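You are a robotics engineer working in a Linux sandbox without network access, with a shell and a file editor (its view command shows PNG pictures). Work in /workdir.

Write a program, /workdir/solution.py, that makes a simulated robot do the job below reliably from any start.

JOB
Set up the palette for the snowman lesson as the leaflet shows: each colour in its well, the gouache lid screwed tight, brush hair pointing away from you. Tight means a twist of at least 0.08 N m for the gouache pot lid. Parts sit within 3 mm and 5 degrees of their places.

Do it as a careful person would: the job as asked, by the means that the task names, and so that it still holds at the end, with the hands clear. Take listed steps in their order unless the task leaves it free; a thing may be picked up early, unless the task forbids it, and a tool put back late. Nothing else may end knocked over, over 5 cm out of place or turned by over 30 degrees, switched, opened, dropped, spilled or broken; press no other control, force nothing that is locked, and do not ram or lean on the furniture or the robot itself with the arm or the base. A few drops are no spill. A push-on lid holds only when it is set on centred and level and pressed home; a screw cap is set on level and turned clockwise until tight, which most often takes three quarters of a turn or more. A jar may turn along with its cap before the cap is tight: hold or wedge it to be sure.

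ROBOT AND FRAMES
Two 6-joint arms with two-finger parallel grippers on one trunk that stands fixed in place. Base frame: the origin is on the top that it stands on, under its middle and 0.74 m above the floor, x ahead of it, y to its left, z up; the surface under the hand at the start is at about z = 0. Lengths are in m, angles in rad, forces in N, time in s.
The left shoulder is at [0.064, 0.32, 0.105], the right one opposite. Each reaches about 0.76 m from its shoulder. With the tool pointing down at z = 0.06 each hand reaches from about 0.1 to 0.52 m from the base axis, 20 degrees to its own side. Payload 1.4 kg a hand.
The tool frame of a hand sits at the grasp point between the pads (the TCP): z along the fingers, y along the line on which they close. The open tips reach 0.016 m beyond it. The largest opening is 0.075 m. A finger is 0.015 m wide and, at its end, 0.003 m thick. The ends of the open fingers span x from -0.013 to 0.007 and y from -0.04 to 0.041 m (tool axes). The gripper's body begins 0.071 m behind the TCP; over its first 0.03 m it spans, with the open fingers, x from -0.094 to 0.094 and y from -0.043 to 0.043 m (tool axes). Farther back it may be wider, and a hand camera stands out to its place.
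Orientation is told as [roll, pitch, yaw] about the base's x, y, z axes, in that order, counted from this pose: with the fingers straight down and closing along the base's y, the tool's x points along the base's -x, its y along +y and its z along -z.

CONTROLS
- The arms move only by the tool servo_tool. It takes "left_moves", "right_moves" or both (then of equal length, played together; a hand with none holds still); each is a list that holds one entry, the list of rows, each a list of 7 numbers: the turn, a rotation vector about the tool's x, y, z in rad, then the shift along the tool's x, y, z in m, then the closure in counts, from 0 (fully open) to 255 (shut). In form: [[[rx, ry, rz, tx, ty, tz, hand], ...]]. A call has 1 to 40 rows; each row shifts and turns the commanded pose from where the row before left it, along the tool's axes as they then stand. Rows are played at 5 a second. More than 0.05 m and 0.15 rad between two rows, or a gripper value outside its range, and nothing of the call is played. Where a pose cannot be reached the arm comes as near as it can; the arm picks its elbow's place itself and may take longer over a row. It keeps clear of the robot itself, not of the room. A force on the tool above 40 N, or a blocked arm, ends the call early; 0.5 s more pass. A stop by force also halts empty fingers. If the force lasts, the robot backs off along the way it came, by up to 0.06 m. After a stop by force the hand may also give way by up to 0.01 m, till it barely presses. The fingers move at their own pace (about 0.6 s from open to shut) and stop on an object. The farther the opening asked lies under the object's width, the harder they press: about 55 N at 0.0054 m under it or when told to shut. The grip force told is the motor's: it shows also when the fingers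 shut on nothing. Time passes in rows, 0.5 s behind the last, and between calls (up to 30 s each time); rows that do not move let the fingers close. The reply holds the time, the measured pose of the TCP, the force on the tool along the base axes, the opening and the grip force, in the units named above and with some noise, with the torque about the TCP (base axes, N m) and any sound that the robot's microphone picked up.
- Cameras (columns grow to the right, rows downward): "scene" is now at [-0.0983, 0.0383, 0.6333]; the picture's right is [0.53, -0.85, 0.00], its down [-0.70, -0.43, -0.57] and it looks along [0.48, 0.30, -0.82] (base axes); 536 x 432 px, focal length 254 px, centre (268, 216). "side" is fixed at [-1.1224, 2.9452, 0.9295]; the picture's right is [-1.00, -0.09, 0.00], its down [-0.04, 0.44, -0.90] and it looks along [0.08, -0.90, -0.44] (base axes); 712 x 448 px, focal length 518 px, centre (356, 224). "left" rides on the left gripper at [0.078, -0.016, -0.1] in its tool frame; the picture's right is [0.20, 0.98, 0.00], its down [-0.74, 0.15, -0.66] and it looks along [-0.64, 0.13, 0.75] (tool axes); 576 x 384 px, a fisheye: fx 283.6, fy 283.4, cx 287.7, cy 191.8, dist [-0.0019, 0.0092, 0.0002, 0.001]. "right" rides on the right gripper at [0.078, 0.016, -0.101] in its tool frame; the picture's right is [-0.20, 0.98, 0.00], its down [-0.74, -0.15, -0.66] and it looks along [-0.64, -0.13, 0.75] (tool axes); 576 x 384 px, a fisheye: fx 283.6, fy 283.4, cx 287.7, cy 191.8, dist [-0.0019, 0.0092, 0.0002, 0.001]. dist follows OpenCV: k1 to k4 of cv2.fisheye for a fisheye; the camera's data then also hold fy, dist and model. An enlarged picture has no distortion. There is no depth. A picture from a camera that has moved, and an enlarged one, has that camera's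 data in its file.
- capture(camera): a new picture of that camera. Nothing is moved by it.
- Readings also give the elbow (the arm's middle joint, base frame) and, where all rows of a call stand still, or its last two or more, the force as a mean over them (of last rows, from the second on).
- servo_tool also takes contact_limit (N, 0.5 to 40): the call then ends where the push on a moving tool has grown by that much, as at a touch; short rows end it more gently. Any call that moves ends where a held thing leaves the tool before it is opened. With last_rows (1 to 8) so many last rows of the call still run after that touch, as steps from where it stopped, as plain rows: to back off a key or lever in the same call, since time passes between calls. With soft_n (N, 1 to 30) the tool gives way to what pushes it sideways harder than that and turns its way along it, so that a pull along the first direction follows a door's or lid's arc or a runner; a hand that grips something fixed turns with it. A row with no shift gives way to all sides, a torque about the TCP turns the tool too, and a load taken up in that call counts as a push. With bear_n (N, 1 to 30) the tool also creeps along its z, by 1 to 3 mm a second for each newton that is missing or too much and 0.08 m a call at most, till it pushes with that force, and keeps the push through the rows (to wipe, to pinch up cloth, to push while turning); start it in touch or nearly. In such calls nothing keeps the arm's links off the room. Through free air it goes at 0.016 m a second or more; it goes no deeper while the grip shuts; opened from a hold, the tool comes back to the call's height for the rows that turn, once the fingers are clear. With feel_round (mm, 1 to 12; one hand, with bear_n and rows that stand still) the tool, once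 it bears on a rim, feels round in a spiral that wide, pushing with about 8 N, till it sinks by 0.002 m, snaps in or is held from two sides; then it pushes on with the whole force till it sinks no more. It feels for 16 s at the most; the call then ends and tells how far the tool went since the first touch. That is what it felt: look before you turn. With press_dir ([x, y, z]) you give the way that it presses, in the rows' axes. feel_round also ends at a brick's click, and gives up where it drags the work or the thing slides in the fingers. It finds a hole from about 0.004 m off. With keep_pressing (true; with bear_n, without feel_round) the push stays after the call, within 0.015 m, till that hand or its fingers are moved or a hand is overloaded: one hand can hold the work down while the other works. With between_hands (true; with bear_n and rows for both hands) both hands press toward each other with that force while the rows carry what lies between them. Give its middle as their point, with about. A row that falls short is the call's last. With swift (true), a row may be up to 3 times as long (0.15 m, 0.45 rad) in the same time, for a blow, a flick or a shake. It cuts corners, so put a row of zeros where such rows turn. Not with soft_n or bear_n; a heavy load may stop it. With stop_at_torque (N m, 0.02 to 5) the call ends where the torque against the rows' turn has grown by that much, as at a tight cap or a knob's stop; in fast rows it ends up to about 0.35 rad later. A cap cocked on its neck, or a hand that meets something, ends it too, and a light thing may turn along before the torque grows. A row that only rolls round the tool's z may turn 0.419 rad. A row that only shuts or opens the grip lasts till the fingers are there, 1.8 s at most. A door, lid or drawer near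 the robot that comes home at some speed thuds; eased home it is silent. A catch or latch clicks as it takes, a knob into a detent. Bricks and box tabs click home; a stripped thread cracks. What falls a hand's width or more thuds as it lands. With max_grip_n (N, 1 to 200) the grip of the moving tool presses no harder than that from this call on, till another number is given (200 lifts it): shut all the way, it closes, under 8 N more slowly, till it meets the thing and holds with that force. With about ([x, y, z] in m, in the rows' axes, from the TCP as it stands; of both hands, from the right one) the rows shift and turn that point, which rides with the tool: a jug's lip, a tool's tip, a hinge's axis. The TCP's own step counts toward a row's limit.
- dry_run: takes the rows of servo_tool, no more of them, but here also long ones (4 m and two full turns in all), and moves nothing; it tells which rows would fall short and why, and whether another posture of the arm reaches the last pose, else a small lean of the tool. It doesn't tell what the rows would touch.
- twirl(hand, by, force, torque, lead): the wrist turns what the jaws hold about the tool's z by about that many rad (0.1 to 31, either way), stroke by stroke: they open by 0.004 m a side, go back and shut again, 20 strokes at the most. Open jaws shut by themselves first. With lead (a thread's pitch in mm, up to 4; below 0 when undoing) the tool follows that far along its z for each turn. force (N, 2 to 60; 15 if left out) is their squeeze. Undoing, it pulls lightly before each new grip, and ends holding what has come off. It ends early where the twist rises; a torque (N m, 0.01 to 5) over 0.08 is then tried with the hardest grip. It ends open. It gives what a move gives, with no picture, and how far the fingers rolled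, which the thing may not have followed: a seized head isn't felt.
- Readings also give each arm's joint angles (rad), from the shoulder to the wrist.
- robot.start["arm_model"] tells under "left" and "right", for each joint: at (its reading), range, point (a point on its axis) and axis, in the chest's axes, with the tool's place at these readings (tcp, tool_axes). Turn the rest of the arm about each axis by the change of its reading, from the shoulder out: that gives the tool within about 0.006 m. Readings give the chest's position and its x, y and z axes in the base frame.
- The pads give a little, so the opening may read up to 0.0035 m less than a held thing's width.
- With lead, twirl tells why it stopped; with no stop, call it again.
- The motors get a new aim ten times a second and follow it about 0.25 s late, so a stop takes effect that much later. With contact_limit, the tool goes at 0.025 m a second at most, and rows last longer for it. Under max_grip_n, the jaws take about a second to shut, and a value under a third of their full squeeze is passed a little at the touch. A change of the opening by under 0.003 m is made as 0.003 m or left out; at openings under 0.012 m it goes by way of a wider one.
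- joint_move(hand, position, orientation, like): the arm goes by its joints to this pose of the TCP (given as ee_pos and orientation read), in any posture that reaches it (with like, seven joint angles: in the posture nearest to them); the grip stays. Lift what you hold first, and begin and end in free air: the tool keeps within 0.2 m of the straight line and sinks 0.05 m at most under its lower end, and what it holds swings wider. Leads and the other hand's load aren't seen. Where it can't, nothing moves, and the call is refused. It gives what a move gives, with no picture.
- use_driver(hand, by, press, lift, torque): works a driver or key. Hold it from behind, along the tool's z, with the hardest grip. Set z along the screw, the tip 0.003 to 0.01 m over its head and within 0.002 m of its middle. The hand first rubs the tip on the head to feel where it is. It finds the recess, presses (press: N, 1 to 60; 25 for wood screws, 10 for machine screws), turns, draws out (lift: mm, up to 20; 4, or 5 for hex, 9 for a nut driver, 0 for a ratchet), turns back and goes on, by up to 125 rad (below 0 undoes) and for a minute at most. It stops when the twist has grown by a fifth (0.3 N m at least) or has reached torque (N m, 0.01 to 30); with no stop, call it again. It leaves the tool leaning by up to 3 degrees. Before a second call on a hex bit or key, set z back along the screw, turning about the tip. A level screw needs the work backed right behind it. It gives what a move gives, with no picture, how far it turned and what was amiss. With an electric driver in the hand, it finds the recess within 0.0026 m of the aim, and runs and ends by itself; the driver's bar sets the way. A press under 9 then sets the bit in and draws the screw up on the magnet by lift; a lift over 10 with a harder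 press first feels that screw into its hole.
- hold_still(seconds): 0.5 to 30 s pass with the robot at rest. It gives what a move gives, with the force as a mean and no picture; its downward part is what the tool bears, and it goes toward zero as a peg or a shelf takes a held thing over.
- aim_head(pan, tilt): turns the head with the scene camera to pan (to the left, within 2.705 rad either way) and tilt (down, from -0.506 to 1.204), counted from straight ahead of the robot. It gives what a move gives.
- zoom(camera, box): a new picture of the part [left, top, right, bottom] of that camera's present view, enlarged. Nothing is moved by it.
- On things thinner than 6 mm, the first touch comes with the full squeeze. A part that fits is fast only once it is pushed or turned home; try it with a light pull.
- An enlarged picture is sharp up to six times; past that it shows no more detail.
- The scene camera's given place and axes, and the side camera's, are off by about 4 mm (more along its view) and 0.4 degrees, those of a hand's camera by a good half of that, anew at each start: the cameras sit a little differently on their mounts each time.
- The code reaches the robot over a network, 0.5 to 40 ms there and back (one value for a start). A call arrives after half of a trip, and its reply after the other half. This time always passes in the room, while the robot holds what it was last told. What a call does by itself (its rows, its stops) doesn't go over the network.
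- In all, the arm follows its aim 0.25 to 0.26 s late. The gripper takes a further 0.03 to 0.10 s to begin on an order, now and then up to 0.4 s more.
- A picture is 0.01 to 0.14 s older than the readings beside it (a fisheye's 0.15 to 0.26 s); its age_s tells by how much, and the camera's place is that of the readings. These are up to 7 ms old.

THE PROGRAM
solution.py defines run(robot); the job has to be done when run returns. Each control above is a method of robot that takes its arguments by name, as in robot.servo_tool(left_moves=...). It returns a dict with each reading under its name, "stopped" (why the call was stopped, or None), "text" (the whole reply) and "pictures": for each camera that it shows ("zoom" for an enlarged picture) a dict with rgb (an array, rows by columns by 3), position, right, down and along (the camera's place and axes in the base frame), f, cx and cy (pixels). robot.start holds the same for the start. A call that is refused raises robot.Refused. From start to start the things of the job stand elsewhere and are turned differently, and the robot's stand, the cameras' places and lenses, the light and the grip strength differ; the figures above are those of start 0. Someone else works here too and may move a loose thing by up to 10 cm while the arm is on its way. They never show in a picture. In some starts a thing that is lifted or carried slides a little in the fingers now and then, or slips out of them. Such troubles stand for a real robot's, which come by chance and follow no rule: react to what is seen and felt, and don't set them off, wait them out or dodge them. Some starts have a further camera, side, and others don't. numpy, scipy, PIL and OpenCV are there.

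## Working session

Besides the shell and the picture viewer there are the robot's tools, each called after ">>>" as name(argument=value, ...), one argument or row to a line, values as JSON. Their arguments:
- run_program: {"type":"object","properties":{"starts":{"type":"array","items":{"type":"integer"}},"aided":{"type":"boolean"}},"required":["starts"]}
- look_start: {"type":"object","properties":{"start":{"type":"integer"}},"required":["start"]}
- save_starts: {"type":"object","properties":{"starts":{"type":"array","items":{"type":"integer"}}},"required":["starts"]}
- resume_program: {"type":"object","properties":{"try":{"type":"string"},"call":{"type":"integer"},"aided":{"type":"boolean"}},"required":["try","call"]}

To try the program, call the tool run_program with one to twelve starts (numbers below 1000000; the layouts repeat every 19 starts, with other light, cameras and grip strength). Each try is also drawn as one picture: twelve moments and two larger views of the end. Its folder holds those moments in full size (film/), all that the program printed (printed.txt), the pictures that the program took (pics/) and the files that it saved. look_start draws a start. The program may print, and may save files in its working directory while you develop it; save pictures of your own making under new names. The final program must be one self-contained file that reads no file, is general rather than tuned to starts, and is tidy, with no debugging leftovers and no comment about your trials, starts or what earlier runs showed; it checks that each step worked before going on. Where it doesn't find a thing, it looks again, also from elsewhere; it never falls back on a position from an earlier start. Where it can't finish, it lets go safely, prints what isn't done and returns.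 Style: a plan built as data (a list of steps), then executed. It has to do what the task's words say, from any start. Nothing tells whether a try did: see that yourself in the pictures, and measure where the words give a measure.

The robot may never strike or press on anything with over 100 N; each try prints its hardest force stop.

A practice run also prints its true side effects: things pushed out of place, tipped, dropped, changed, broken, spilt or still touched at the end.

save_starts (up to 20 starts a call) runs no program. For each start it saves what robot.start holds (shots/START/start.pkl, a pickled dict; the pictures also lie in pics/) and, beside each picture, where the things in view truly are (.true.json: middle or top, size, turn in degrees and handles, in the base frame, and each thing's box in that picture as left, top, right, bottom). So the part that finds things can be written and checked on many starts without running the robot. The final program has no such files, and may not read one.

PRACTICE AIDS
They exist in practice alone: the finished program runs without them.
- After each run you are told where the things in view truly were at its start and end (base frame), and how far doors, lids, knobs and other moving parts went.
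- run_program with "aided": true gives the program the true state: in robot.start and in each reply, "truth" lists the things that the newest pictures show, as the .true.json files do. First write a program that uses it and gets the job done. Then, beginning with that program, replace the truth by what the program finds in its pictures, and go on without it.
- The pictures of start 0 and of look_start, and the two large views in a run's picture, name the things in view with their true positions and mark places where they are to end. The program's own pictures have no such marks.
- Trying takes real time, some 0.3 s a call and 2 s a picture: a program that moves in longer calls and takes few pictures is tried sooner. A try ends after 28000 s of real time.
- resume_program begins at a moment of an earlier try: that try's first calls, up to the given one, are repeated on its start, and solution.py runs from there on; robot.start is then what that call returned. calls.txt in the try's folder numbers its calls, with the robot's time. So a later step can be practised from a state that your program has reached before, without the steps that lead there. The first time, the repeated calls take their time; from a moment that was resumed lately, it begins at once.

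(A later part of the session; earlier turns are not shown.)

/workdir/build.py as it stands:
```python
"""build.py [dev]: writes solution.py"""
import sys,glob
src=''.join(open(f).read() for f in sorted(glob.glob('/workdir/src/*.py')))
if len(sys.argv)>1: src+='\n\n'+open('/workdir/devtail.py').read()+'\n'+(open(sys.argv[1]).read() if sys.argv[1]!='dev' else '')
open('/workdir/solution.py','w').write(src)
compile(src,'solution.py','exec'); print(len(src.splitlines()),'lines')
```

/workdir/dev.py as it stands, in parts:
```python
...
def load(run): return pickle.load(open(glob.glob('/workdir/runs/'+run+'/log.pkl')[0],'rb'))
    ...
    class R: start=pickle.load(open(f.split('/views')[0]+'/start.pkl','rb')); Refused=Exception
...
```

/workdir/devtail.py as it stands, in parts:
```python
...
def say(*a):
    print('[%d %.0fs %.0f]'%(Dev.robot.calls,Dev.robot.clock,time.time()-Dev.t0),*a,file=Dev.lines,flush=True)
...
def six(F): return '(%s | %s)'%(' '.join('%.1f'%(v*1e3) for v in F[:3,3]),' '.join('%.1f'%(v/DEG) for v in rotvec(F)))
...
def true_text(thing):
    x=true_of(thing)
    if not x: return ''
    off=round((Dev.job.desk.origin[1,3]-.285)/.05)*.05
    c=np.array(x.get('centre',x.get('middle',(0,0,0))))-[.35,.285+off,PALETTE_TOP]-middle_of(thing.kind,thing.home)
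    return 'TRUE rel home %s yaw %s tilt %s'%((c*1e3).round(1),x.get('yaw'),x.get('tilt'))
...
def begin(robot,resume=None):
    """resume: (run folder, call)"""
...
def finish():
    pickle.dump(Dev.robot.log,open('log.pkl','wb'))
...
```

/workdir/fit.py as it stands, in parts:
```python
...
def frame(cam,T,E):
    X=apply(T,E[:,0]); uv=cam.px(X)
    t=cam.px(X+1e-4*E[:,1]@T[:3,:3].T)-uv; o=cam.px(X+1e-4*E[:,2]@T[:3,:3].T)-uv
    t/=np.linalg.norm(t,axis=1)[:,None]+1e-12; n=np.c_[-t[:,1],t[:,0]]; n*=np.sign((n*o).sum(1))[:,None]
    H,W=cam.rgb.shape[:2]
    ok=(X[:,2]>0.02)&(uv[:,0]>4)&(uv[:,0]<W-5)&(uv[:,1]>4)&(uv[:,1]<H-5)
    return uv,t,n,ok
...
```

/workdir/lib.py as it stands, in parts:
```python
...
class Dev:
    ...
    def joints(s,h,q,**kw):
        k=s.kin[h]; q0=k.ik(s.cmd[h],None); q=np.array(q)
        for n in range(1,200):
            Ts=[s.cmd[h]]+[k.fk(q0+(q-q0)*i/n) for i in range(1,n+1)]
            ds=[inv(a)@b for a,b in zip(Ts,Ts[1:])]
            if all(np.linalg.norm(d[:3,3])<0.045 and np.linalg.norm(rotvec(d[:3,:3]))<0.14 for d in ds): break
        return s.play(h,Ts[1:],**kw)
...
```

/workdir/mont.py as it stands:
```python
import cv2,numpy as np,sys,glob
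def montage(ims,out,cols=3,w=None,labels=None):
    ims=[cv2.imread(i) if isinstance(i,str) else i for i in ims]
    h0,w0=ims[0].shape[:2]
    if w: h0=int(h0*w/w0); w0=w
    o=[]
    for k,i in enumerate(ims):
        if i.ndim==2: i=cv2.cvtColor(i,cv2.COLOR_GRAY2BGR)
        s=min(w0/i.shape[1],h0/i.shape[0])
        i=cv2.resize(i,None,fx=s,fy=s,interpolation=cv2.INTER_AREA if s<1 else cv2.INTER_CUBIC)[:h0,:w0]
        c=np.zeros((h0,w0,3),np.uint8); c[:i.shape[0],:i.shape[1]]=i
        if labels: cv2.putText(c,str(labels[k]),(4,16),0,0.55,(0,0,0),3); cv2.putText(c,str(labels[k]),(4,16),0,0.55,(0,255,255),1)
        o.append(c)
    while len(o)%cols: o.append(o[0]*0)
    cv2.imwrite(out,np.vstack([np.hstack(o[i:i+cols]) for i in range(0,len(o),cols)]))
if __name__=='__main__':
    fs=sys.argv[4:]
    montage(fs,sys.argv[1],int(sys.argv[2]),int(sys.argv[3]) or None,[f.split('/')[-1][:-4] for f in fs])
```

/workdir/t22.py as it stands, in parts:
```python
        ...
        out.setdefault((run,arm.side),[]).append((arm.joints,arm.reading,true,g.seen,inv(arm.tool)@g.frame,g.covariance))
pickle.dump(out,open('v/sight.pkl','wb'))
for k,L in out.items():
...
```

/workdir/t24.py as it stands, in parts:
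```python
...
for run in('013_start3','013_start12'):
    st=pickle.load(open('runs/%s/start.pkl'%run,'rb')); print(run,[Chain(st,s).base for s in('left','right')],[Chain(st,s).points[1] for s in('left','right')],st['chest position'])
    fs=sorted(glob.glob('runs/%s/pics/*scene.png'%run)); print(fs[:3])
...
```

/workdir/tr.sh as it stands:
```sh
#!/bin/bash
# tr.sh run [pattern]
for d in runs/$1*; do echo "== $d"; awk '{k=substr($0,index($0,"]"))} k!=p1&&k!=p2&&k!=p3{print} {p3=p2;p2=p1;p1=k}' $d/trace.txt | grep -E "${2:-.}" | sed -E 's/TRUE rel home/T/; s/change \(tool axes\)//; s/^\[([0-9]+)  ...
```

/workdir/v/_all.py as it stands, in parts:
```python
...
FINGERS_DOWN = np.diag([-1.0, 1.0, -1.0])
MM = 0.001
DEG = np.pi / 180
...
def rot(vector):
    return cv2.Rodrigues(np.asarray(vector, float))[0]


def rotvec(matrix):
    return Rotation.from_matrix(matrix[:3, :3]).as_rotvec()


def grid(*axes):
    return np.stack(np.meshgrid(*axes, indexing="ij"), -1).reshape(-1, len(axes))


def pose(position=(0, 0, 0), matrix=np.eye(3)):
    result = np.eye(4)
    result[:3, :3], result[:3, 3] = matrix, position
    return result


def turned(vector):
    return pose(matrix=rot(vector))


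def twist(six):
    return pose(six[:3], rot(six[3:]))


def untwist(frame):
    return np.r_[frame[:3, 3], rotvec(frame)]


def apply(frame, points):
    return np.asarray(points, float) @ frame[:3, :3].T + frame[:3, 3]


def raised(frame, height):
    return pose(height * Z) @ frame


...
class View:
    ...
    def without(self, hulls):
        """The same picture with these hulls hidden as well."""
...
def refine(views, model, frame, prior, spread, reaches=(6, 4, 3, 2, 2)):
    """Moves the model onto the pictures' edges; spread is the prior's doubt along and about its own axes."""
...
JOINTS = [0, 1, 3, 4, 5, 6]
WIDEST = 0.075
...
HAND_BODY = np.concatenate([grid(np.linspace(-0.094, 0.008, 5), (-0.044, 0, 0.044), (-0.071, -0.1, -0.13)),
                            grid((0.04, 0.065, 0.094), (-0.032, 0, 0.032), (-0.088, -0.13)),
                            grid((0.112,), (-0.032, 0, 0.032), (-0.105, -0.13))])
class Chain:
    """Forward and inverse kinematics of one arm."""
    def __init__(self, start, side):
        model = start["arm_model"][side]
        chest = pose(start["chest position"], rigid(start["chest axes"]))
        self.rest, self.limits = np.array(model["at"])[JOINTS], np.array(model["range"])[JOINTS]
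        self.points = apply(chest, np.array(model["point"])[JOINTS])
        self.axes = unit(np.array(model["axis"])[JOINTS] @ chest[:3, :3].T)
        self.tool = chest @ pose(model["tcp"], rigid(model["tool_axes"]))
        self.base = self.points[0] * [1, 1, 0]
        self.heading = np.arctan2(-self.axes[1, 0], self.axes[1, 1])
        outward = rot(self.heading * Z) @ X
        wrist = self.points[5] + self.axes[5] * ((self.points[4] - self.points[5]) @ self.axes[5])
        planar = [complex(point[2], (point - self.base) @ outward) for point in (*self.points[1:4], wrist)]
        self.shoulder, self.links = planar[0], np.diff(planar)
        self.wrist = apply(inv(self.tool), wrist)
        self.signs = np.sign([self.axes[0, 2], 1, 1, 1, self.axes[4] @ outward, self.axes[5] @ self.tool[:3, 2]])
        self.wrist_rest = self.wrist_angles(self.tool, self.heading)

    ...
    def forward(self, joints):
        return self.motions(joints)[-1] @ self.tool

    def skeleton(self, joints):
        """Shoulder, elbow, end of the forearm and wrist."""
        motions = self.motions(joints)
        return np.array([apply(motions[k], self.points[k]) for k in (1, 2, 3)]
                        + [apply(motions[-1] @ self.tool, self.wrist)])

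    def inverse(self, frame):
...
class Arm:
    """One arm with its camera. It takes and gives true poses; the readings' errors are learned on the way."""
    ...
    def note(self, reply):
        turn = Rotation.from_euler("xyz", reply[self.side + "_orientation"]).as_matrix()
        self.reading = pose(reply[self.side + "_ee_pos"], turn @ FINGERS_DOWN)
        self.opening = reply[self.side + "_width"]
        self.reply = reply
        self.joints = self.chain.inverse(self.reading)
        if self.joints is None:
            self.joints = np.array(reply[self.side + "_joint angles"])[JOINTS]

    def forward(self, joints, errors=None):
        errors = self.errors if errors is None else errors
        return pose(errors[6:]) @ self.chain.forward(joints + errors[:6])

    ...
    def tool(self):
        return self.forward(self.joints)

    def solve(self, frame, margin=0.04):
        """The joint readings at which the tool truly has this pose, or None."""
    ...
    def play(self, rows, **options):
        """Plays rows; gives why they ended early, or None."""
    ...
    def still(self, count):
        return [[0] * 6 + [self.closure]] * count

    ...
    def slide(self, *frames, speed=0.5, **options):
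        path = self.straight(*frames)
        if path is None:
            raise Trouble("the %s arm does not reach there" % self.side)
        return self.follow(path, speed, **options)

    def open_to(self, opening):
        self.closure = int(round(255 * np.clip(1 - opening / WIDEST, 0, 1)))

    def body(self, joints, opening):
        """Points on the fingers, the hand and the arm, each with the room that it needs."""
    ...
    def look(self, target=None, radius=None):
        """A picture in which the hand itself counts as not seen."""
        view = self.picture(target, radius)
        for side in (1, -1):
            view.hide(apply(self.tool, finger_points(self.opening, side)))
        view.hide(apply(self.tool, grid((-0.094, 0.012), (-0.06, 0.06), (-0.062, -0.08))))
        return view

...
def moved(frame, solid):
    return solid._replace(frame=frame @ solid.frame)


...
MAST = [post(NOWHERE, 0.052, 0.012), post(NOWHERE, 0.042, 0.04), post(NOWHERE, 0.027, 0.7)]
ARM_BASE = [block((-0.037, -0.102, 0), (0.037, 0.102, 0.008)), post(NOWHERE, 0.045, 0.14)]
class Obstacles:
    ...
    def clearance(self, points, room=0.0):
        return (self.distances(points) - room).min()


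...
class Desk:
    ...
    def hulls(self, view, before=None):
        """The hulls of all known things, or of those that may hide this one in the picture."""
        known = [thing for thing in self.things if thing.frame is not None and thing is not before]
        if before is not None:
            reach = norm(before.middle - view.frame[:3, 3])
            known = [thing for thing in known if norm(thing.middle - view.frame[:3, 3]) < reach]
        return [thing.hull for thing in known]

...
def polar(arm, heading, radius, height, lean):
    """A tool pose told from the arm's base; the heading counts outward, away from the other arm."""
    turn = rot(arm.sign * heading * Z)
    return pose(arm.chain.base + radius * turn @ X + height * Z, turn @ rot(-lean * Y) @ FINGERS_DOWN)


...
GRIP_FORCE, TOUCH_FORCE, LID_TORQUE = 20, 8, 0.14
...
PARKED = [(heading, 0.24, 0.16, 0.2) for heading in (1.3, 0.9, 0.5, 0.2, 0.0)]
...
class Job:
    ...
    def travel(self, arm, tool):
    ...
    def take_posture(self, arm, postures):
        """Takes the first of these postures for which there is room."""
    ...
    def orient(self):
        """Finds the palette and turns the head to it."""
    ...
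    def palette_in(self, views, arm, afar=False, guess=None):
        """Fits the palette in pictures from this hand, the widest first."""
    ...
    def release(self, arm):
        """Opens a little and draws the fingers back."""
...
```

```bash
cd /workdir && cat > x4.py <<'E'
def lid_pose(job,arm,tag):
    lid,pot=job.things['lid'],job.things['gouache pot']
    v=arm.look(apply(job.desk.palette@pot.home,.035*Z),.07)
    P=job.palette_in([v],arm); P=refine([v.without(job.desk.hulls(v))],palette_edges,P.frame,P.frame,np.repeat([3*MM,.3*DEG],3),(8,5,3,2,2))
    home=P.frame@pot.home
    f=max((refine([v],lid_edges,raised(home,h),raised(home,h),np.r_[3*MM,3*MM,5*MM,2*DEG,2*DEG,1*DEG],(10,7,5,3,2,2)) for h in (.034,.038,.042)),key=lambda f:f.score)
    say(tag,'lid %.2f'%f.score,six(inv(home)@f.frame),'tool',six(inv(home)@arm.tool@turned(np.pi*Y)),true_text(pot))
def run(robot):
    job=begin(robot,RESUME)
    try:
        arm=next(a for a in job.arms if a.load); s=arm.side
        arm.slide(raised(arm.tool,-.018),speed=.04,contact_limit=5)
        lid_pose(job,arm,'touch')
        total=0; tight=False
        sgn=arm.chain.signs[5]
        say('sign',sgn,arm.joints)
        for stroke in range(5):
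            start=arm.tool
            while sgn*arm.joints[5]<1.6 and not tight:
                before=arm.reading
                r=arm.play([[0,0,.12,0,0,0,255]]*3,bear_n=3,stop_at_torque=.15)
                total+=rotvec(inv(before)@arm.reading)[2]
                say('turn %.2f'%total,'J6 %.2f'%arm.joints[5],'d',((arm.tool-start)[:3,3]*1e3).round(1),'F',arm.reply[s+'_contact_force'],'M',arm.reply[s+'_moment'],'w',arm.opening,r)
                tight=bool(r)
            if tight: break
            arm.aim=arm.reading
            arm.open_to(.046); arm.play(arm.still(1))
            lid_pose(job,arm,'open')
            arm.slide(*[arm.tool@turned(-a*Z) for a in (1.1,2.2,3.3)],speed=1)
            lid_pose(job,arm,'back')
            arm.open_to(0); arm.play(arm.still(2),max_grip_n=GRIP_FORCE)
        for k in range(3):
            arm.note(job.robot.hold_still(seconds=.5)); say('M',arm.reply[s+'_moment'])
        lid_pose(job,arm,'tight')
        job.release(arm)
        lid_pose(job,arm,'end')
    except Exception: say(traceback.format_exc())
    finish()
RESUME=('013_start4',197)
E
python build.py x4.py
```

```text
1929 lines
```

>>> resume_program(
  try="013_start4",
  call=197,
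  aided=true,
)

```text
start 4: the program ran to its end; ended at 405 s after 53 calls; force stops 0; side effects: none; picture: runs/014_start4/film.png
truly, at the start (base frame, m): ochre paint pan middle [0.4, 0.614, 0.02], turned 126.0 degrees; orange paint pan middle [0.319, 0.547, 0.02], turned 28.0 degrees; lemon paint pan middle [0.486, 0.699, 0.02], turned 173.0 degrees; leaf green paint pan middle [0.206, 0.485, 0.02], turned -114.0 degrees; turquoise paint pan middle [0.362, 0.7, 0.02], turned -136.0 degrees; cobalt paint pan middle [0.103, 0.404, 0.011], turned -176.0 degrees; violet paint pan middle [0.07, 0.537, 0.011], turned -134.0 degrees; grey paint pan middle [0.486, 0.589, 0.02], turned -140.0 degrees; sienna paint pan middle [0.094, 0.625, 0.011], turned 92.0 degrees; red paint pan middle [0.419, 0.535, 0.02], turned -94.0 degrees; rose paint pan middle [0.227, 0.683, 0.02], turned -123.0 degrees; black paint pan middle [0.419, 0.671, 0.02], turned -86.0 degrees; mixing dish middle [0.3, 0.015, 0.02], turned 0.0 degrees; steel dipper middle [0.413, 0.022, 0.032], turned 180.0 degrees; square gouache pot middle [0.036, 0.602, 0.023], turned -99.0 degrees; teal wash brush middle [0.349, -0.075, 0.029], turned 0.0 degrees
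truly, at the end (base frame, m): ochre paint pan middle [0.4, 0.614, 0.02], turned 126.0 degrees; orange paint pan middle [0.319, 0.547, 0.02], turned 28.0 degrees; lemon paint pan middle [0.486, 0.699, 0.02], turned 173.0 degrees; leaf green paint pan middle [0.422, 0.37, 0.025], turned -89.0 degrees; turquoise paint pan middle [0.362, 0.7, 0.02], turned -136.0 degrees; cobalt paint pan middle [0.103, 0.404, 0.011], turned -176.0 degrees; violet paint pan middle [0.07, 0.537, 0.011], turned -134.0 degrees; grey paint pan middle [0.486, 0.589, 0.02], turned -140.0 degrees; sienna paint pan middle [0.094, 0.625, 0.011], turned 92.0 degrees; red paint pan middle [0.419, 0.535, 0.02], turned -94.0 degrees; rose paint pan middle [0.227, 0.683, 0.02], turned -123.0 degrees; black paint pan middle [0.419, 0.671, 0.02], turned -86.0 degrees; mixing dish middle [0.3, 0.015, 0.02], turned 0.0 degrees; steel dipper middle [0.399, 0.129, 0.037], turned -150.0 degrees; square gouache pot middle [0.295, 0.128, 0.037], turned -178.0 degrees; teal wash brush middle [0.349, -0.075, 0.029], turned 0.0 degrees
```

```bash
cd /workdir && ./tr.sh 014 . 250
```

```text
== runs/014_start4
199 miss [0.8 0.5 9.1] [0. -0.2 0.1] F [-0.4, 0.0, 0.1] STOP 
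200 palette 0.84 seen 0.12 (-0.6 -0.9 -0.4 | -0.1 0.1 -0.1)
200 touch lid 0.86 (0.1 1.1 40.3 | -1.0 -0.2 -0.0) tool (0.1 2.3 59.7 | 0.3 0.6 -90.0) T [0. 0. -0.] yaw 180.0 tilt 0
200 sign -1.0 [0.74969085 0.17287091 1.83614459 1.10561944 1.56489987 -0.79311268]
201 turn 0.35 J6 -1.12 d [0.9 -0.8 -0.5] F [0.1, 0.8, 1.7] M [0.02, -0.02, 0.05] w 0.0341 None
202 turn 0.71 J6 -1.46 d [1.9 -1.5 -0.9] F [-1.1, -0.2, 5.4] M [-0.04, -0.07, 0.07] w 0.0341 None
203 turn 1.07 J6 -1.82 d [2.7 -2.2 -0.6] F [0.0, -1.5, 4.5] M [-0.09, -0.04, 0.03] w 0.0341 None
205 palette 0.90 seen 0.12 (0.2 -0.3 -0.9 | -0.6 0.1 0.1)
205 open lid 0.81 (0.7 0.2 39.1 | -0.1 -0.2 -0.0) tool (2.2 -1.1 58.5 | 1.6 1.1 -151.5) T [0. 0. -0.] yaw 179.0 tilt 0
207 palette 0.93 seen 0.26 (-0.3 -1.3 -0.6 | -0.4 0.0 0.1)
207 back lid 0.82 (-0.6 -0.3 39.0 | -0.3 0.1 0.0) tool (-1.3 1.2 56.1 | 1.1 0 36.7) T [0. 0. -0.] yaw 179.0 tilt 0
209 turn 1.42 J6 0.85 d [-0.1 -0.8 -0.6] F [-0.5, -0.7, 3.0] M [0.04, 0.03, 0.05] w 0.0342 None
210 turn 1.78 J6 0.53 d [0.2 -0.9 -0.9] F [-1.4, 0.3, 3.1] M [0.04, -0.1, 0.03] w 0.0342 None
211 turn 2.14 J6 0.22 d [0.4 -1.3 -1.2] F [-0.3, 0.2, 1.8] M [-0.01, 0.01, 0.05] w 0.0342 None
212 turn 2.50 J6 -0.10 d [1.1 -0.9 -1.6] F [-1.0, 0.2, 4.0] M [0.01, -0.06, 0.03] w 0.0342 None
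213 turn 2.86 J6 -0.41 d [1.3 -1.2 -1.5] F [-1.0, -0.3, 2.6] M [-0.01, -0.07, 0.03] w 0.0342 None
214 turn 3.22 J6 -0.73 d [1.6 -1.5 -1.4] F [-0.2, -3.0, 4.3] M [0.01, 0.0, 0.04] w 0.0342 None
215 turn 3.58 J6 -1.06 d [1.4 -1.9 -1.4] F [-1.2, -2.5, 4.7] M [0.01, -0.03, 0.01] w 0.0342 None
216 turn 3.95 J6 -1.40 d [1.6 -2.1 -1.4] F [-2.4, 0.0, 4.9] M [-0.12, 0.0, 0.04] w 0.0342 None
217 turn 4.31 J6 -1.77 d [1.2 -2. -1.2] F [0.1, -2.4, 3.5] M [-0.07, -0.04, 0.02] w 0.0342 None
219 palette 0.92 seen 0.11 (0 0.1 -0.3 | -0.5 0 0.3)
219 open lid 0.87 (0.9 0.4 37.3 | -0.3 -0.3 -0.0) tool (-0.3 -2.8 54.6 | 0.3 0.9 -148.8) T [0. 0. -0.] yaw 179.0 tilt 0
221 palette 0.93 seen 0.26 (0.0 -1.4 -0.3 | -0.4 -0.1 0.1)
221 back lid 0.77 (0.0 -0.4 37.5 | -0.4 0.2 0.0) tool (1.3 -0.4 53.3 | 1.1 -0.4 39.9) T [0. 0. -0.] yaw 179.0 tilt 0
223 turn 4.66 J6 0.90 d [0.2 -0.2 -0.9] F [-1.8, 0.5, 4.7] M [0.03, -0.05, 0.05] w 0.0342 None
224 turn 5.02 J6 0.58 d [-0.3 -0.8 -1.1] F [-0.8, 0.4, 4.2] M [-0.06, -0.07, 0.05] w 0.0342 None
225 turn 5.38 J6 0.26 d [0.1 -1. -1.3] F [-1.8, 0.2, 3.4] M [-0.11, -0.08, 0.05] w 0.0342 None
226 turn 5.74 J6 -0.05 d [0.4 -1.1 -0.9] F [0.1, -1.9, 4.5] M [-0.08, -0.02, 0.03] w 0.0342 None
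227 turn 6.10 J6 -0.36 d [0.3 -1. -1.1] F [0.0, -1.7, 5.6] M [-0.1, -0.06, -0.02] w 0.0342 None
228 turn 6.46 J6 -0.68 d [-0. -0.9 -1.2] F [-2.0, 0.3, 3.1] M [-0.08, 0.02, 0.04] w 0.0342 None
229 turn 6.81 J6 -1.00 d [-0. -1.1 -1.2] F [-2.1, -0.2, 6.1] M [-0.08, -0.05, 0.07] w 0.0342 None
230 turn 7.18 J6 -1.35 d [0.3 -1.1 -1.1] F [-1.3, -2.5, 6.3] M [-0.03, 0.01, 0.05] w 0.0342 None
231 turn 7.54 J6 -1.70 d [0. -1.5 -1.1] F [-1.5, -0.1, 4.7] M [-0.1, 0.02, 0.05] w 0.0342 None
233 palette 0.90 seen 0.11 (0.8 -0.2 0 | -0.7 0 0.3)
233 open lid 0.79 (0.8 0.3 35.7 | -0.2 -0.3 0.0) tool (1.9 -2.7 50.9 | 1.2 1.9 -145.6) T [0. 1. -0.] yaw 180.0 tilt 0
235 palette 0.94 seen 0.29 (0.3 -1.1 -0.7 | -0.4 -0.1 0.1)
235 back lid 0.80 (-0.1 -1.1 36.1 | -0.2 0.4 -0.0) tool (5.8 -1.4 51.2 | 1.3 -1.6 43.0) T [0. 0. -0.] yaw -179.0 tilt 0
237 turn 7.90 J6 0.95 d [0.2 -1.4 -0.9] F [-1.9, 1.0, 3.1] M [-0.07, -0.03, 0.04] w 0.0339 None
238 turn 8.25 J6 0.63 d [0.6 -2.4 -1.2] F [-1.5, 0.6, 3.8] M [-0.04, -0.02, 0.02] w 0.0339 None
239 turn 8.61 J6 0.31 d [0.6 -3.1 -1.3] F [0.3, -1.0, 4.7] M [-0.12, 0.05, 0.02] w 0.0339 None
240 turn 8.97 J6 -0.00 d [-0.1 -4. -1.8] F [0.0, -0.9, 4.2] M [-0.09, 0.07, 0.02] w 0.0339 None
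241 turn 9.32 J6 -0.30 d [-0.9 -4.2 -2.] F [-1.7, -3.0, 6.4] M [0.06, 0.08, 0.09] w 0.0339 None
242 STOPPED stopped in row 3 (left hand): the torque grew by the amount asked; the commanded pose is now the measured one
242 turn 9.56 J6 -0.51 d [-2.8 -6.3 -2.1] F [-2.3, 0.5, 0.5] M [-0.01, -0.02, -0.1] w 0.0341 stopped in row 3 (left hand): the torque grew by the amount asked; the commanded pose is now the measured one
243 M [-0.01, 0.01, -0.07]
244 M [0.0, -0.02, -0.08]
245 M [0.04, 0.02, -0.07]
246 palette 0.79 seen 0.12 (-0.6 -0.3 -0.9 | -0.3 0.3 0.0)
246 tight lid 0.84 (-0.1 0.7 35.5 | -0.8 0 -0.0) tool (2.3 -6.4 49.5 | 0.4 0.2 -72.5) T [0. 0. -0.] yaw -178.0 tilt 0
250 palette 0.75 seen 0.12 (-0.9 -0.5 -0.8 | -0.5 0.3 0.0)
250 end lid 0.82 (-0.4 0.4 35.4 | -0.5 0 0.0) tool (3.6 -5.9 79.2 | 0.7 0.2 -72.5) T [0. 0. -0.] yaw -178.0 tilt 0
```

```bash
cd /workdir
cat > t27.py <<'E'
from dev import *
S=pickle.load(open('v/sight.pkl','rb'))
for (run,side),L in S.items():
    if len(L)<8: continue
    st=pickle.load(open('runs/%s/start.pkl'%run,'rb')); ch=Chain(st,side); print(run,side,len(L),'base',ch.base,'shoulder',ch.shoulder,'links',np.abs(ch.links))
    log=pickle.load(open('runs/%s/log.pkl'%run,'rb'))
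    D=[]
    for c,n,k,r in log:
        if side+'_ee_pos' in r:
            q=np.array(r[side+'_joint angles'])[JOINTS]; F=ch.forward(q); R=pose(r[side+'_ee_pos'],Rotation.from_euler('xyz',r[side+'_orientation']).as_matrix()@FINGERS_DOWN)
            D.append(np.r_[(F-R)[:3,3]*1e3,rotvec(F@inv(R))/DEG])
    D=np.array(D); print('  FK(q)-reading mean',D.mean(0).round(2),'sd',D.std(0).round(2))
    ref=np.array([.3986,.3*(1 if side=='left' else -1),.131]); qref=ch.inverse(pose(ref,FINGERS_DOWN))
    def A(R,e): return pose(e[6:9]*MM)@ch.forward(ch.inverse(R)+e[:6]*DEG)
    def B(R,e): return ch.forward(ch.inverse(pose(e[6:9]*MM)@R)+e[:6]*DEG)
    def C(R,e):
        q=ch.inverse(R); return pose(e[6:9]*MM)@ch.forward(q+e[:6]*DEG+np.r_[0,e[9]*(R[:2,3]-ch.base[:2])@(R[:2,3]-ch.base[:2])/.34**2,0,0,0,0]*DEG)
    def D_(R,e): return twist(np.r_[e[6:9]*MM,e[9:11]*DEG,0])@ch.forward(ch.inverse(R)+e[:6]*DEG)
    def E_(R,e): return twist(np.r_[e[9:12]*MM,0,0,0])@ch.forward(ch.inverse(pose(e[6:9]*MM)@R)+e[:6]*DEG)
    def F_(R,e): return ch.forward(ch.inverse(R)+e[:6]*DEG)@twist(np.r_[e[6:9]*MM,e[9:11]*DEG,0])
    def G(R,e): return pose(e[6:9]*MM)@ch.forward(ch.inverse(R)+e[:6]*DEG)@twist(np.r_[e[9:12]*MM,e[12:14]*DEG,0])
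    for name,n,f in(('after',9,A),('before',9,B),('after+sag',10,C),('base6',11,D_),('both',12,E_),('tool5',11,F_),('after+tool5',14,G)):
        def res(e): return np.concatenate([untwist(inv(f(R,e))@T)/np.repeat([MM,.3*DEG],3) for j,R,T,*_ in L]+[e*.02])
        r=least_squares(res,np.zeros(n)); m=r.fun[:6*len(L)].reshape(-1,6)
        R0=pose(ref,FINGERS_DOWN)
        print('  %-12s rms %.2f mm %.2f deg'%(name,np.sqrt((m[:,:3]**2).mean()),.3*np.sqrt((m[:,3:]**2).mean())),r.x.round(1),'at ref',((f(R0,r.x)-R0)[:3,3]*1e3).round(1))
E
python t27.py
```

```text
013_start3 right 18 base [ 0.0598 -0.2999  0.    ] shoulder (0.1052+0.020000217599148037j) links [0.26405001 0.25229717 0.07402284]
  FK(q)-reading mean [-0.21  0.17  0.09  0.01  0.01 -0.  ] sd [0.25 0.19 0.27 0.06 0.05 0.06]
  after        rms 0.81 mm 0.22 deg [-0.7  0.3 -0.5  4.6 -1.5  1.6 16.1 -0.9 -5.3] at ref [-1.2  0.6 -1.1]
  before       rms 0.84 mm 0.23 deg [-0.7  0.3 -0.3  4.5 -1.4  1.6 16.5 -0.9 -4.7] at ref [-1.1  0.4 -1. ]
  after+sag    rms 0.63 mm 0.20 deg [-0.6 -0.6 -0.2  4.8 -1.4  1.7 17.9 -0.6 -6.4  0.4] at ref [-1.4  1.5 -0.2]
  base6        rms 0.52 mm 0.17 deg [-0.7  0.5  0.1  4.3 -2.   1.6 19.1 -2.6 -7.  -0.4 -0.7] at ref [-0.6  1.5  0.7]
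  both         rms 0.72 mm 0.20 deg [ -0.6   0.5   0.1   3.9  -1.3   1.6 -27.3 -24.  -13.5  43.4  21.8  11.3] at ref [-0.4  0.9 -1.4]
  tool5        rms 3.07 mm 0.36 deg [-2.1  2.5 -3.   4.2 -1.7  0.2  0.8  1.   4.2  0.3  0.5] at ref [-6.3 -5.8 -3.6]
  after+tool5  rms 0.71 mm 0.20 deg [-0.8  0.4 -0.4  4.5 -1.6  1.5 16.3 -1.1 -6.3  0.5  0.6 -1.6  0.2 -0.1] at ref [-1.   0.7 -1. ]
013_start4 left 14 base [0.06 0.3  0.  ] shoulder (0.105+0.02004116895678364j) links [0.2639779  0.25226076 0.07407299]
  FK(q)-reading mean [ 0.05  0.02 -0.1   0.    0.    0.  ] sd [0.19 0.26 0.27 0.06 0.05 0.06]
  after        rms 0.76 mm 0.25 deg [ 0.1 -0.1  0.5  1.5  0.5 -1.5  7.5 -2.   0.2] at ref [-0.7 -0.3  0.1]
  before       rms 0.76 mm 0.25 deg [ 0.1 -0.1  0.6  1.4  0.5 -1.6  7.6 -2.1  0.8] at ref [-0.5 -0.3  0.2]
  after+sag    rms 0.76 mm 0.25 deg [ 0.1 -0.   0.5  1.5  0.5 -1.5  7.5 -2.   0.2 -0. ] at ref [-0.7 -0.3  0.1]
  base6        rms 0.65 mm 0.15 deg [ 0.1  0.9  0.4  1.5  0.3 -1.6  9.1 -1.8 -1.2  0.  -1. ] at ref [-0.7 -0.3  0.5]
  both         rms 0.76 mm 0.17 deg [  0.2   0.3  -0.1   1.9   0.3  -1.5 -69.3 -12.2   2.3  75.4  10.5  -3.4] at ref [-1.1 -0.4 -0.2]
  tool5        rms 1.95 mm 0.25 deg [ 0.4  1.3 -1.4  1.7  0.4 -1.3  1.3  1.   1.  -0.1  0.4] at ref [-2.8  1.1 -1.7]
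  after+tool5  rms 0.56 mm 0.23 deg [ 0.2 -0.3  0.2  2.   0.3 -1.4  7.9 -1.7 -5.5 -0.8  0.8 -3.  -0.2  0.2] at ref [-0.2 -0.2  0.3]
013_start12 right 12 base [ 0.0601 -0.3001  0.    ] shoulder (0.1051+0.02000022439903706j) links [0.26405352 0.25223453 0.07397481]
  FK(q)-reading mean [ 0.16 -0.08  0.04 -0.   -0.   -0.01] sd [0.22 0.19 0.24 0.05 0.05 0.05]
  after        rms 0.72 mm 0.26 deg [  0.3  -0.5  -0.1  -6.3   1.7  -3.  -26.9   4.7  -0.5] at ref [-0.2 -0.3 -0.1]
  before       rms 0.81 mm 0.33 deg [  0.4  -0.8   0.9  -7.    1.9  -2.9 -25.    4.4   2.9] at ref [ 0.6 -0.4  0.2]
  after+sag    rms 0.64 mm 0.25 deg [  0.3  -1.1  -0.1  -6.1   1.7  -3.  -26.1   5.   -1.7   0.4] at ref [-0.3 -0.3  0. ]
  base6        rms 0.63 mm 0.18 deg [  0.4   0.6   0.1  -6.5   1.6  -3.  -24.7   4.1  -1.5  -0.   -1.2] at ref [ 0.  -0.2  0.3]
  both         rms 0.53 mm 0.20 deg [  0.3  -0.2  -0.6  -6.1   2.1  -3.1  34.3  25.4   2.6 -62.8 -21.1  -3.2] at ref [-0.5 -0.5 -0.5]
  tool5        rms 5.09 mm 0.39 deg [  1.3  -4.8   8.4  -9.9   1.7  -2.1  -2.9   2.6 -14.6   0.5  -0.3] at ref [8.8 4.5 4.2]
  after+tool5  rms 0.55 mm 0.21 deg [  0.2  -0.5  -0.   -6.5   1.5  -3.2 -26.7   4.9  -0.9   0.5   0.7  -1.3   0.3   0.1] at ref [-0.2  0.1 -0.1]
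```

```bash
cd /workdir && python - <<'E'
import pickle,numpy as np
for run in('013_start3','013_start4','013_start12','012_start0'):
    try: L=pickle.load(open('runs/%s/log.pkl'%run,'rb'))
    except Exception as e: print(e); continue
    st=pickle.load(open('runs/%s/start.pkl'%run,'rb'))
    if run=='013_start3': print(st['arm_model']['left']['range'])
    n=0
    for c,nm,k,r in L:
        t=r.get('text','')
        if 'reach' in t:
            n+=1
            if n<4: print(run,c,[l for l in t.splitlines() if 'reach' in l or 'joint' in l or '_ee_' in l or 'orient' in l],list(k))
    for s in('left','right'):
        J=np.array([r[s+'_joint angles'] for c,nm,k,r in L if s+'_joint angles' in r]); print(run,s,n,J.min(0),J.max(0))
E
./tr.sh 013_start3 'learn left|TROUBLE|plan gou' | head -20
```

```text
[[-2.58309, 3.01942], [-1.53589, 2.05949], [0.0, 0.0], [0.03491, 3.05433], [-1.53589, 1.53589], [0.03491, 3.10669], [-2.05949, 2.05949]]
013_start3 110 ['left_ee_pos: [0.1637, 0.26, 0.0985]', 'left_orientation: [0.187, 0.208, -1.452]', 'left_joint angles: [0.969, -0.469, 0.0, 2.349, 1.358, 1.831, -0.489]', "left hand out of reach, approached as far as the arm can: row 24 (row 24: the arm would meet the robot's body; short by 0.005 m and 0.087 rad)", 'right_ee_pos: [0.1033, -0.5508, 0.1622]', 'right_orientation: [-0.036, -0.271, -1.265]', 'right_joint angles: [-1.377, -0.141, 0.0, 1.798, 1.213, 1.578, -0.106]', "left joints allow a turn about the tool's z of: [0.0, -0.349]"] ['left_moves']
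013_start3 111 ['left_ee_pos: [0.1638, 0.2597, 0.0986]', 'left_orientation: [0.187, 0.206, -1.459]', 'left_joint angles: [0.972, -0.471, 0.0, 2.349, 1.358, 1.833, -0.494]', "left hand out of reach, approached as far as the arm can: row 2 (row 2: the arm would meet the robot's body; short by 0.005 m and 0.087 rad)", 'right_ee_pos: [0.1034, -0.5508, 0.1623]', 'right_orientation: [-0.036, -0.271, -1.265]', 'right_joint angles: [-1.377, -0.141, 0.0, 1.798, 1.213, 1.578, -0.106]', "left joints allow a turn about the tool's z of: [0.0, -0.175]"] ['left_moves']
013_start3 112 ['left_ee_pos: [0.1638, 0.2598, 0.0985]', 'left_orientation: [0.187, 0.206, -1.459]', 'left_joint angles: [0.972, -0.471, 0.0, 2.351, 1.358, 1.833, -0.494]', "left hand out of reach, approached as far as the arm can: row 1 (row 1: the arm would meet the robot's body; short by 0.004 m and 0.035 rad)", 'right_ee_pos: [0.1033, -0.5508, 0.1623]', 'right_orientation: [-0.036, -0.271, -1.265]', 'right_joint angles: [-1.377, -0.141, 0.0, 1.798, 1.213, 1.578, -0.106]', "left joints allow a turn about the tool's z of: [0.0, -0.175]"] ['left_moves']
013_start3 left 9 [-2.307 -0.471  0.     1.031  0.915  1.271 -0.995] [1.211 0.637 0.    2.351 1.456 1.833 1.213]
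013_start3 right 9 [-2.321 -0.209  0.     0.712  0.653  1.566 -1.745] [1.363 0.873 0.    2.166 1.459 1.869 1.908]
013_start4 left 0 [-2.325 -0.555  0.     1.075  0.681  1.293 -1.829] [0.831 0.642 0.    2.576 1.388 1.588 1.309]
013_start4 right 0 [-0.023 -0.136  0.     0.979  0.827  1.389 -0.407] [1.175 0.724 0.    1.803 1.45  1.812 0.721]
013_start12 left 0 [-2.299 -0.133  0.     1.15   0.784  1.307 -0.457] [1.124 0.56  0.    1.794 1.365 1.679 0.552]
013_start12 right 0 [-2.295 -0.164  0.     0.724  0.829  1.152 -1.798] [1.246 0.902 0.    2.131 1.452 1.803 1.749]
012_start0 left 0 [-1.367  0.293  0.     1.47   1.372  1.58  -1.365] [-1.367  0.293  0.     1.47   1.372  1.58  -1.365]
012_start0 right 0 [ 0.086  0.412  0.     1.225  1.107  1.555 -0.014] [0.122 0.447 0.    1.271 1.145 1.593 0.017]
== runs/013_start3
49 learn left [0.3 -0.2 0.6 -1.7 1.4 0.2 -2.7 1.4 -0.2] res (0 0.0 0 | 0.0 0.1 -0.0)
51 learn left [0.4 -0.2 0.5 -1.6 1.4 0.3 -2.5 1.6 -0.2] res (-0.2 -0.1 0.1 | 0 0.0 -0.0)
53 learn left [0.3 -0.3 0.7 -1.8 1.4 0.2 -2.9 1.2 -0.2] res (0.3 0.5 0 | 0.1 0.0 0.1)
108 plan gouache pot left cost 1.4 slant 20/10 open 52 home False skew 0 to (144.5 -51.5 0.0 | 0.0 0.0 30.0)
110 TROUBLE in travel : the left arm was stopped on its way: out of reach
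118 TROUBLE in place : the gouache pot is not in its place
126 TROUBLE in pick : the dipper has slipped out of the fingers
218 TROUBLE in confirm : the wash brush does not sit in its place
231 learn left [0.4 -0. 0.3 -1.6 1.4 0.4 -2.7 2.6 -0.1] res (-1.1 -0.5 -2.1 | 0.1 0.0 -0.2)
244 TROUBLE in advance : no hand gets at the round brush
245 TROUBLE in place : the round brush is not in its place
252 TROUBLE in travel : the right arm has no free way
261 TROUBLE in place : the lid is not in its place
```

```bash
cd /workdir && cat > x5.py <<'E'
def run(robot):
    job=begin(robot); out=[]
    try:
        job.orient(); rng=np.random.default_rng(0); arm=job.arms[0]
        job.take_posture(job.arms[1],PARKED)
        for heading,centre,spread in((0,arm.chain.base,.19),(-.9,np.zeros(3),.2)):
            job.travel(arm,polar(arm,heading,.27,.12,.1)); n=0
            while n<260:
                p=centre+np.r_[rng.uniform(-.03,spread),rng.uniform(-spread,spread),rng.uniform(.01,.13)]
                a=rng.uniform(0,2*np.pi); tool=pose(p,rot(rng.uniform(0,.7)*np.array([np.cos(a),np.sin(a),0]))@rot(rng.uniform(0,2*np.pi)*Z)@FINGERS_DOWN)
                goal=arm.solve(tool)
                if goal is None or abs(goal[0]-arm.joints[0])>1.8: continue
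                path=[arm.joints+s*(goal-arm.joints) for s in np.linspace(0,1,21)[1:]**.7]
                rows=arm.rows(path)
                r=robot.dry_run(left_moves=[rows]); n+=1
                out.append((path,r['text']))
    except Exception: say(traceback.format_exc())
    pickle.dump(out,open('dry.pkl','wb'))
E
python build.py x5.py
```

```text
1908 lines
```

>>> run_program(
  starts=[4],
)

```text
start 4: the program ran to its end; ended at 19 s after 525 calls; force stops 0; side effects: none; picture: runs/015_start4/film.png
truly, at the start (base frame, m): ochre paint pan middle [0.4, 0.614, 0.02], turned 126.0 degrees; orange paint pan middle [0.319, 0.547, 0.02], turned 28.0 degrees; lemon paint pan middle [0.486, 0.699, 0.02], turned 173.0 degrees; leaf green paint pan middle [0.206, 0.485, 0.02], turned -114.0 degrees; turquoise paint pan middle [0.362, 0.7, 0.02], turned -136.0 degrees; cobalt paint pan middle [0.103, 0.404, 0.011], turned -176.0 degrees; violet paint pan middle [0.07, 0.537, 0.011], turned -134.0 degrees; grey paint pan middle [0.486, 0.589, 0.02], turned -140.0 degrees; sienna paint pan middle [0.094, 0.625, 0.011], turned 92.0 degrees; red paint pan middle [0.419, 0.535, 0.02], turned -94.0 degrees; rose paint pan middle [0.227, 0.683, 0.02], turned -123.0 degrees; black paint pan middle [0.419, 0.671, 0.02], turned -86.0 degrees; mixing dish middle [0.3, 0.015, 0.02], turned 0.0 degrees; steel dipper middle [0.413, 0.022, 0.032], turned 180.0 degrees; square gouache pot middle [0.036, 0.602, 0.023], turned -99.0 degrees; teal wash brush middle [0.349, -0.075, 0.029], turned 0.0 degrees
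truly, at the end (base frame, m): ochre paint pan middle [0.4, 0.614, 0.02], turned 126.0 degrees; orange paint pan middle [0.319, 0.547, 0.02], turned 28.0 degrees; lemon paint pan middle [0.486, 0.699, 0.02], turned 173.0 degrees; leaf green paint pan middle [0.206, 0.485, 0.02], turned -114.0 degrees; turquoise paint pan middle [0.362, 0.7, 0.02], turned -136.0 degrees; cobalt paint pan middle [0.103, 0.404, 0.011], turned -176.0 degrees; violet paint pan middle [0.07, 0.537, 0.011], turned -134.0 degrees; grey paint pan middle [0.486, 0.589, 0.02], turned -140.0 degrees; sienna paint pan middle [0.094, 0.625, 0.011], turned 92.0 degrees; red paint pan middle [0.419, 0.535, 0.02], turned -94.0 degrees; rose paint pan middle [0.227, 0.683, 0.02], turned -123.0 degrees; black paint pan middle [0.419, 0.671, 0.02], turned -86.0 degrees; mixing dish middle [0.3, 0.015, 0.02], turned 0.0 degrees; steel dipper middle [0.413, 0.022, 0.032], turned 180.0 degrees; square gouache pot middle [0.036, 0.602, 0.023], turned -99.0 degrees; teal wash brush middle [0.349, -0.075, 0.029], turned 0.0 degrees
```

```bash
cd /workdir && python - <<'E'
import pickle,re,collections
D=pickle.load(open('runs/015_start4/dry.pkl','rb'))
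print(len(D)); print(D[0][1][:700]); print('---'); print(D[1][1][:700])
print(collections.Counter(re.sub(r'[\d.]+','N',m) for p,t in D for m in re.findall(r'row \d+: ([^;)]*)',t)[:1]))
E
```

```text
520
every row is in reach
---
left hand would fall short: row 12, 13, 14, 15, 16, 17, 18, 19, 20 (row 12: the arm would meet the robot's body; short by 0.003 m and 0.0 rad; no clear posture reaches the last pose from here; it does with the tool turned by [-0.506, 0.017, -0.122] rad about the base axes)
Counter({"the arm would meet the robot's body": 189, 'the arm would meet the other arm': 4})
```

```bash
cd /workdir && cat > t28.py <<'E'
from dev import *
import re
D=pickle.load(open('runs/015_start4/dry.pkl','rb'))
class R: start=pickle.load(open('runs/015_start4/start.pkl','rb'))
arm=Arm(R,'left')
def seg(P,a,b):
    t=np.clip((P-a)@(b-a)/((b-a)@(b-a)),0,1); return norm(P-a-t[:,None]*(b-a),axis=1)
def feats(j):
    P,room=arm.body(j,WIDEST); n=len(P)-10; bones=arm.chain.skeleton(j); nf=n-len(HAND_BODY)
    F,B,L=P[:nf],P[nf:n],P[n:]
    mast=Obstacles(MAST); base=Obstacles([moved(pose(arm.chain.base),s) for s in ARM_BASE]); other=Obstacles([moved(pose((.06,-.3,0)),s) for s in ARM_BASE])
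    return np.array([mast.clearance(F),mast.clearance(B),mast.clearance(L)-.055,base.clearance(F),base.clearance(B),base.clearance(L[-4:])-.055,seg(np.r_[F,B],*bones[:2]).min()-.03,other.clearance(np.r_[F,B])])*1e3
names='mastF mastB mastL baseF baseB baseL upper other'.split()
bad=[];good=[]
for path,t in D:
    m=re.search(r'\(row (\d+): ([^;]*); short by ([\d.]+) m and ([\d.]+)',t)
    if m:
        i=int(m[1])-1
        if 'body' in m[2]: bad.append(feats(path[i]))
        if i: good.append(feats(path[i-1]))
    else: good.append(feats(path[-1]))
bad=np.array(bad);good=np.array(good)
pickle.dump((bad,good),open('v/dry.pkl','wb'))
print(names)
for k,nm in enumerate(names): print(nm,'good low',np.sort(good[:,k])[:8].round(0),'bad where it is the least',np.sort(bad[bad.argmin(1)==k][:,k])[::-1][:14].round(0),(bad.argmin(1)==k).sum())
print(bad[np.argsort(-bad.min(1))][:25].round(0))
E
python t28.py
```

```text
['mastF', 'mastB', 'mastL', 'baseF', 'baseB', 'baseL', 'upper', 'other']
mastF good low [-23. -19. -19. -19. -18. -18. -17. -16.] bad where it is the least [ 28.   8.   7.   5.   4.   3.   0.  -4.  -5.  -5.  -8.  -8. -11. -14.] 23
mastB good low [-25. -25. -23. -22. -22. -21. -21. -21.] bad where it is the least [ -1.  -7.  -8. -10. -11. -11. -12. -12. -12. -13. -15. -18. -18. -18.] 17
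mastL good low [-79. -70. -69. -62. -61. -59. -55. -54.] bad where it is the least [ 13.   5.  -4.  -5.  -9. -10. -18. -18. -18. -19. -19. -19. -19. -19.] 48
baseF good low [ 3.  3.  6.  7.  8.  9. 10. 10.] bad where it is the least [46. 44. 39. 33. 32. 25. 25. 24. 23. 22. 21. 18. 15. 13.] 35
baseB good low [-27. -24. -20. -17. -15. -13.  -6.  -5.] bad where it is the least [  3.   0.  -3.  -4.  -5.  -8. -18. -31. -34.] 9
baseL good low [19. 21. 32. 32. 33. 36. 40. 40.] bad where it is the least [] 0
upper good low [-28. -24. -21. -20. -19. -18. -18. -15.] bad where it is the least [33. 32. 26. 23. 23. 23. 18. 17. 16. 15. 15. 15. 15. 12.] 57
other good low [ 5.  5. 17. 18. 23. 30. 31. 33.] bad where it is the least [] 0
[[348. 377. 256.  46.  84. 127.  56. 562.]
 [ 84.  69.  54.  44.  65. 117.  51. 268.]
 [338. 354. 140.  39.  48.  46.  43. 563.]
 [120.  69. 129.  34.  51.  79.  33. 322.]
 [ 53.  79. 113.  33.  53.  50.  48. 284.]
 [344. 372. 230.  32.  75. 111.  50. 559.]
 [ 79.  75.  34.  35.  54.  88.  32. 301.]
 [ 28.  70. 104.  49.  53.  37.  53. 271.]
 [325. 343. 150.  27.  45.  78.  26. 533.]
 [294. 303. 171.  25.  43.  56.  26. 487.]
 [327. 341. 121.  25.  42.  79.  27. 568.]
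 [ 58.  82.  93.  24.  65.  85.  45. 274.]
 [125. 114. 136.  23.  49. 106.  26. 330.]
 [149.  89. 199.  25.  28.  32.  23. 331.]
 [213. 141. 224.  25.  30.  34.  23. 360.]
 [117. 102. 190.  24.  35.  55.  23. 321.]
 [ 54.  66.  50.  22.  75.  82.  53. 279.]
 [146. 150. 170.  21.  40.  91.  22. 348.]
 [350. 392. 262.  18.  83. 113.  60. 581.]
 [303. 321. 178.  20.  36.  60.  18. 505.]
 [ 95.  97.  67.  19.  37.  53.  17. 320.]
 [ 84. 102. 111.  20.  38.  60.  16. 320.]
 [316. 314. 105.  16.  27.  56.  15. 510.]
 [221. 219. 219.  16.  27.  54.  15. 440.]
 [117. 116. 131.  15.  33.  79.  16. 327.]]
```

```bash
cd /workdir && cat >> t28.py <<'E'
import matplotlib; matplotlib.use('Agg'); import matplotlib.pyplot as plt
fig,ax=plt.subplots(2,3,figsize=(18,12)); 
G=[];Bd=[]
for path,t in D:
    m=re.search(r'\(row (\d+): ([^;]*); short by ([\d.]+) m and ([\d.]+)',t)
    if m:
        i=int(m[1])-1
        if 'body' in m[2]: Bd.append((path[i],float(m[3]),float(m[4])))
        G+=path[max(0,i-3):i]
    else: G+=path[-3:]
def pts(j):
    P,room=arm.body(j,WIDEST); return P[:-10]
for r,(centre,turn) in enumerate(((arm.chain.base,True),(np.zeros(3),False))):
    A=np.concatenate([(pts(j)-centre)@(rot(-j[0]*Z) if turn else np.eye(3)) for j in G]); A=A[norm(A[:,:2],axis=1)<.16]
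    ax[r,0].plot(norm(A[:,:2],axis=1),A[:,2],'g.',ms=1); k=A[:,2]<.14; ax[r,1].plot(A[k,0],A[k,1],'g.',ms=1); k=abs(A[:,1])<.03; ax[r,2].plot(A[k,0],A[k,2],'g.',ms=1)
    for j,a,b in Bd:
        f=feats(j)
        if f.min()>12 and (f.argmin()>2)==turn:
            P=(pts(j)-centre)@(rot(-j[0]*Z) if turn else np.eye(3)); p=P[norm(P[:,:2],axis=1).argmin()]
            ax[r,0].plot(norm(p[:2]),p[2],'rx'); ax[r,1].plot(p[0],p[1],'rx'); ax[r,2].plot(p[0],p[2],'rx')
            if f.min()>24: print(j.round(2),a,b,p.round(3),six(arm.forward(j)),f.round(0))
for a in ax.flat: a.set_aspect('equal'); a.grid()
plt.tight_layout(); plt.savefig('v/dry.png',dpi=80)
E
python t28.py | tail -12
```

```text
 [149.  89. 199.  25.  28.  32.  23. 331.]
 [213. 141. 224.  25.  30.  34.  23. 360.]
 [117. 102. 190.  24.  35.  55.  23. 321.]
 [ 54.  66.  50.  22.  75.  82.  53. 279.]
 [146. 150. 170.  21.  40.  91.  22. 348.]
 [350. 392. 262.  18.  83. 113.  60. 581.]
 [303. 321. 178.  20.  36.  60.  18. 505.]
 [ 95.  97.  67.  19.  37.  53.  17. 320.]
 [ 84. 102. 111.  20.  38.  60.  16. 320.]
 [316. 314. 105.  16.  27.  56.  15. 510.]
 [221. 219. 219.  16.  27.  54.  15. 440.]
 [117. 116. 131.  15.  33.  79.  16. 327.]]Traceback (most recent call last):
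  File "/workdir/t28.py", line 27, in <module>
    import matplotlib; matplotlib.use('Agg'); import matplotlib.pyplot as plt
    ^^^^^^^^^^^^^^^^^
ModuleNotFoundError: No module named 'matplotlib'
```

View /workdir/v/dry.png

```text
The path /workdir/v/dry.png does not exist. Please provide a valid path.
```

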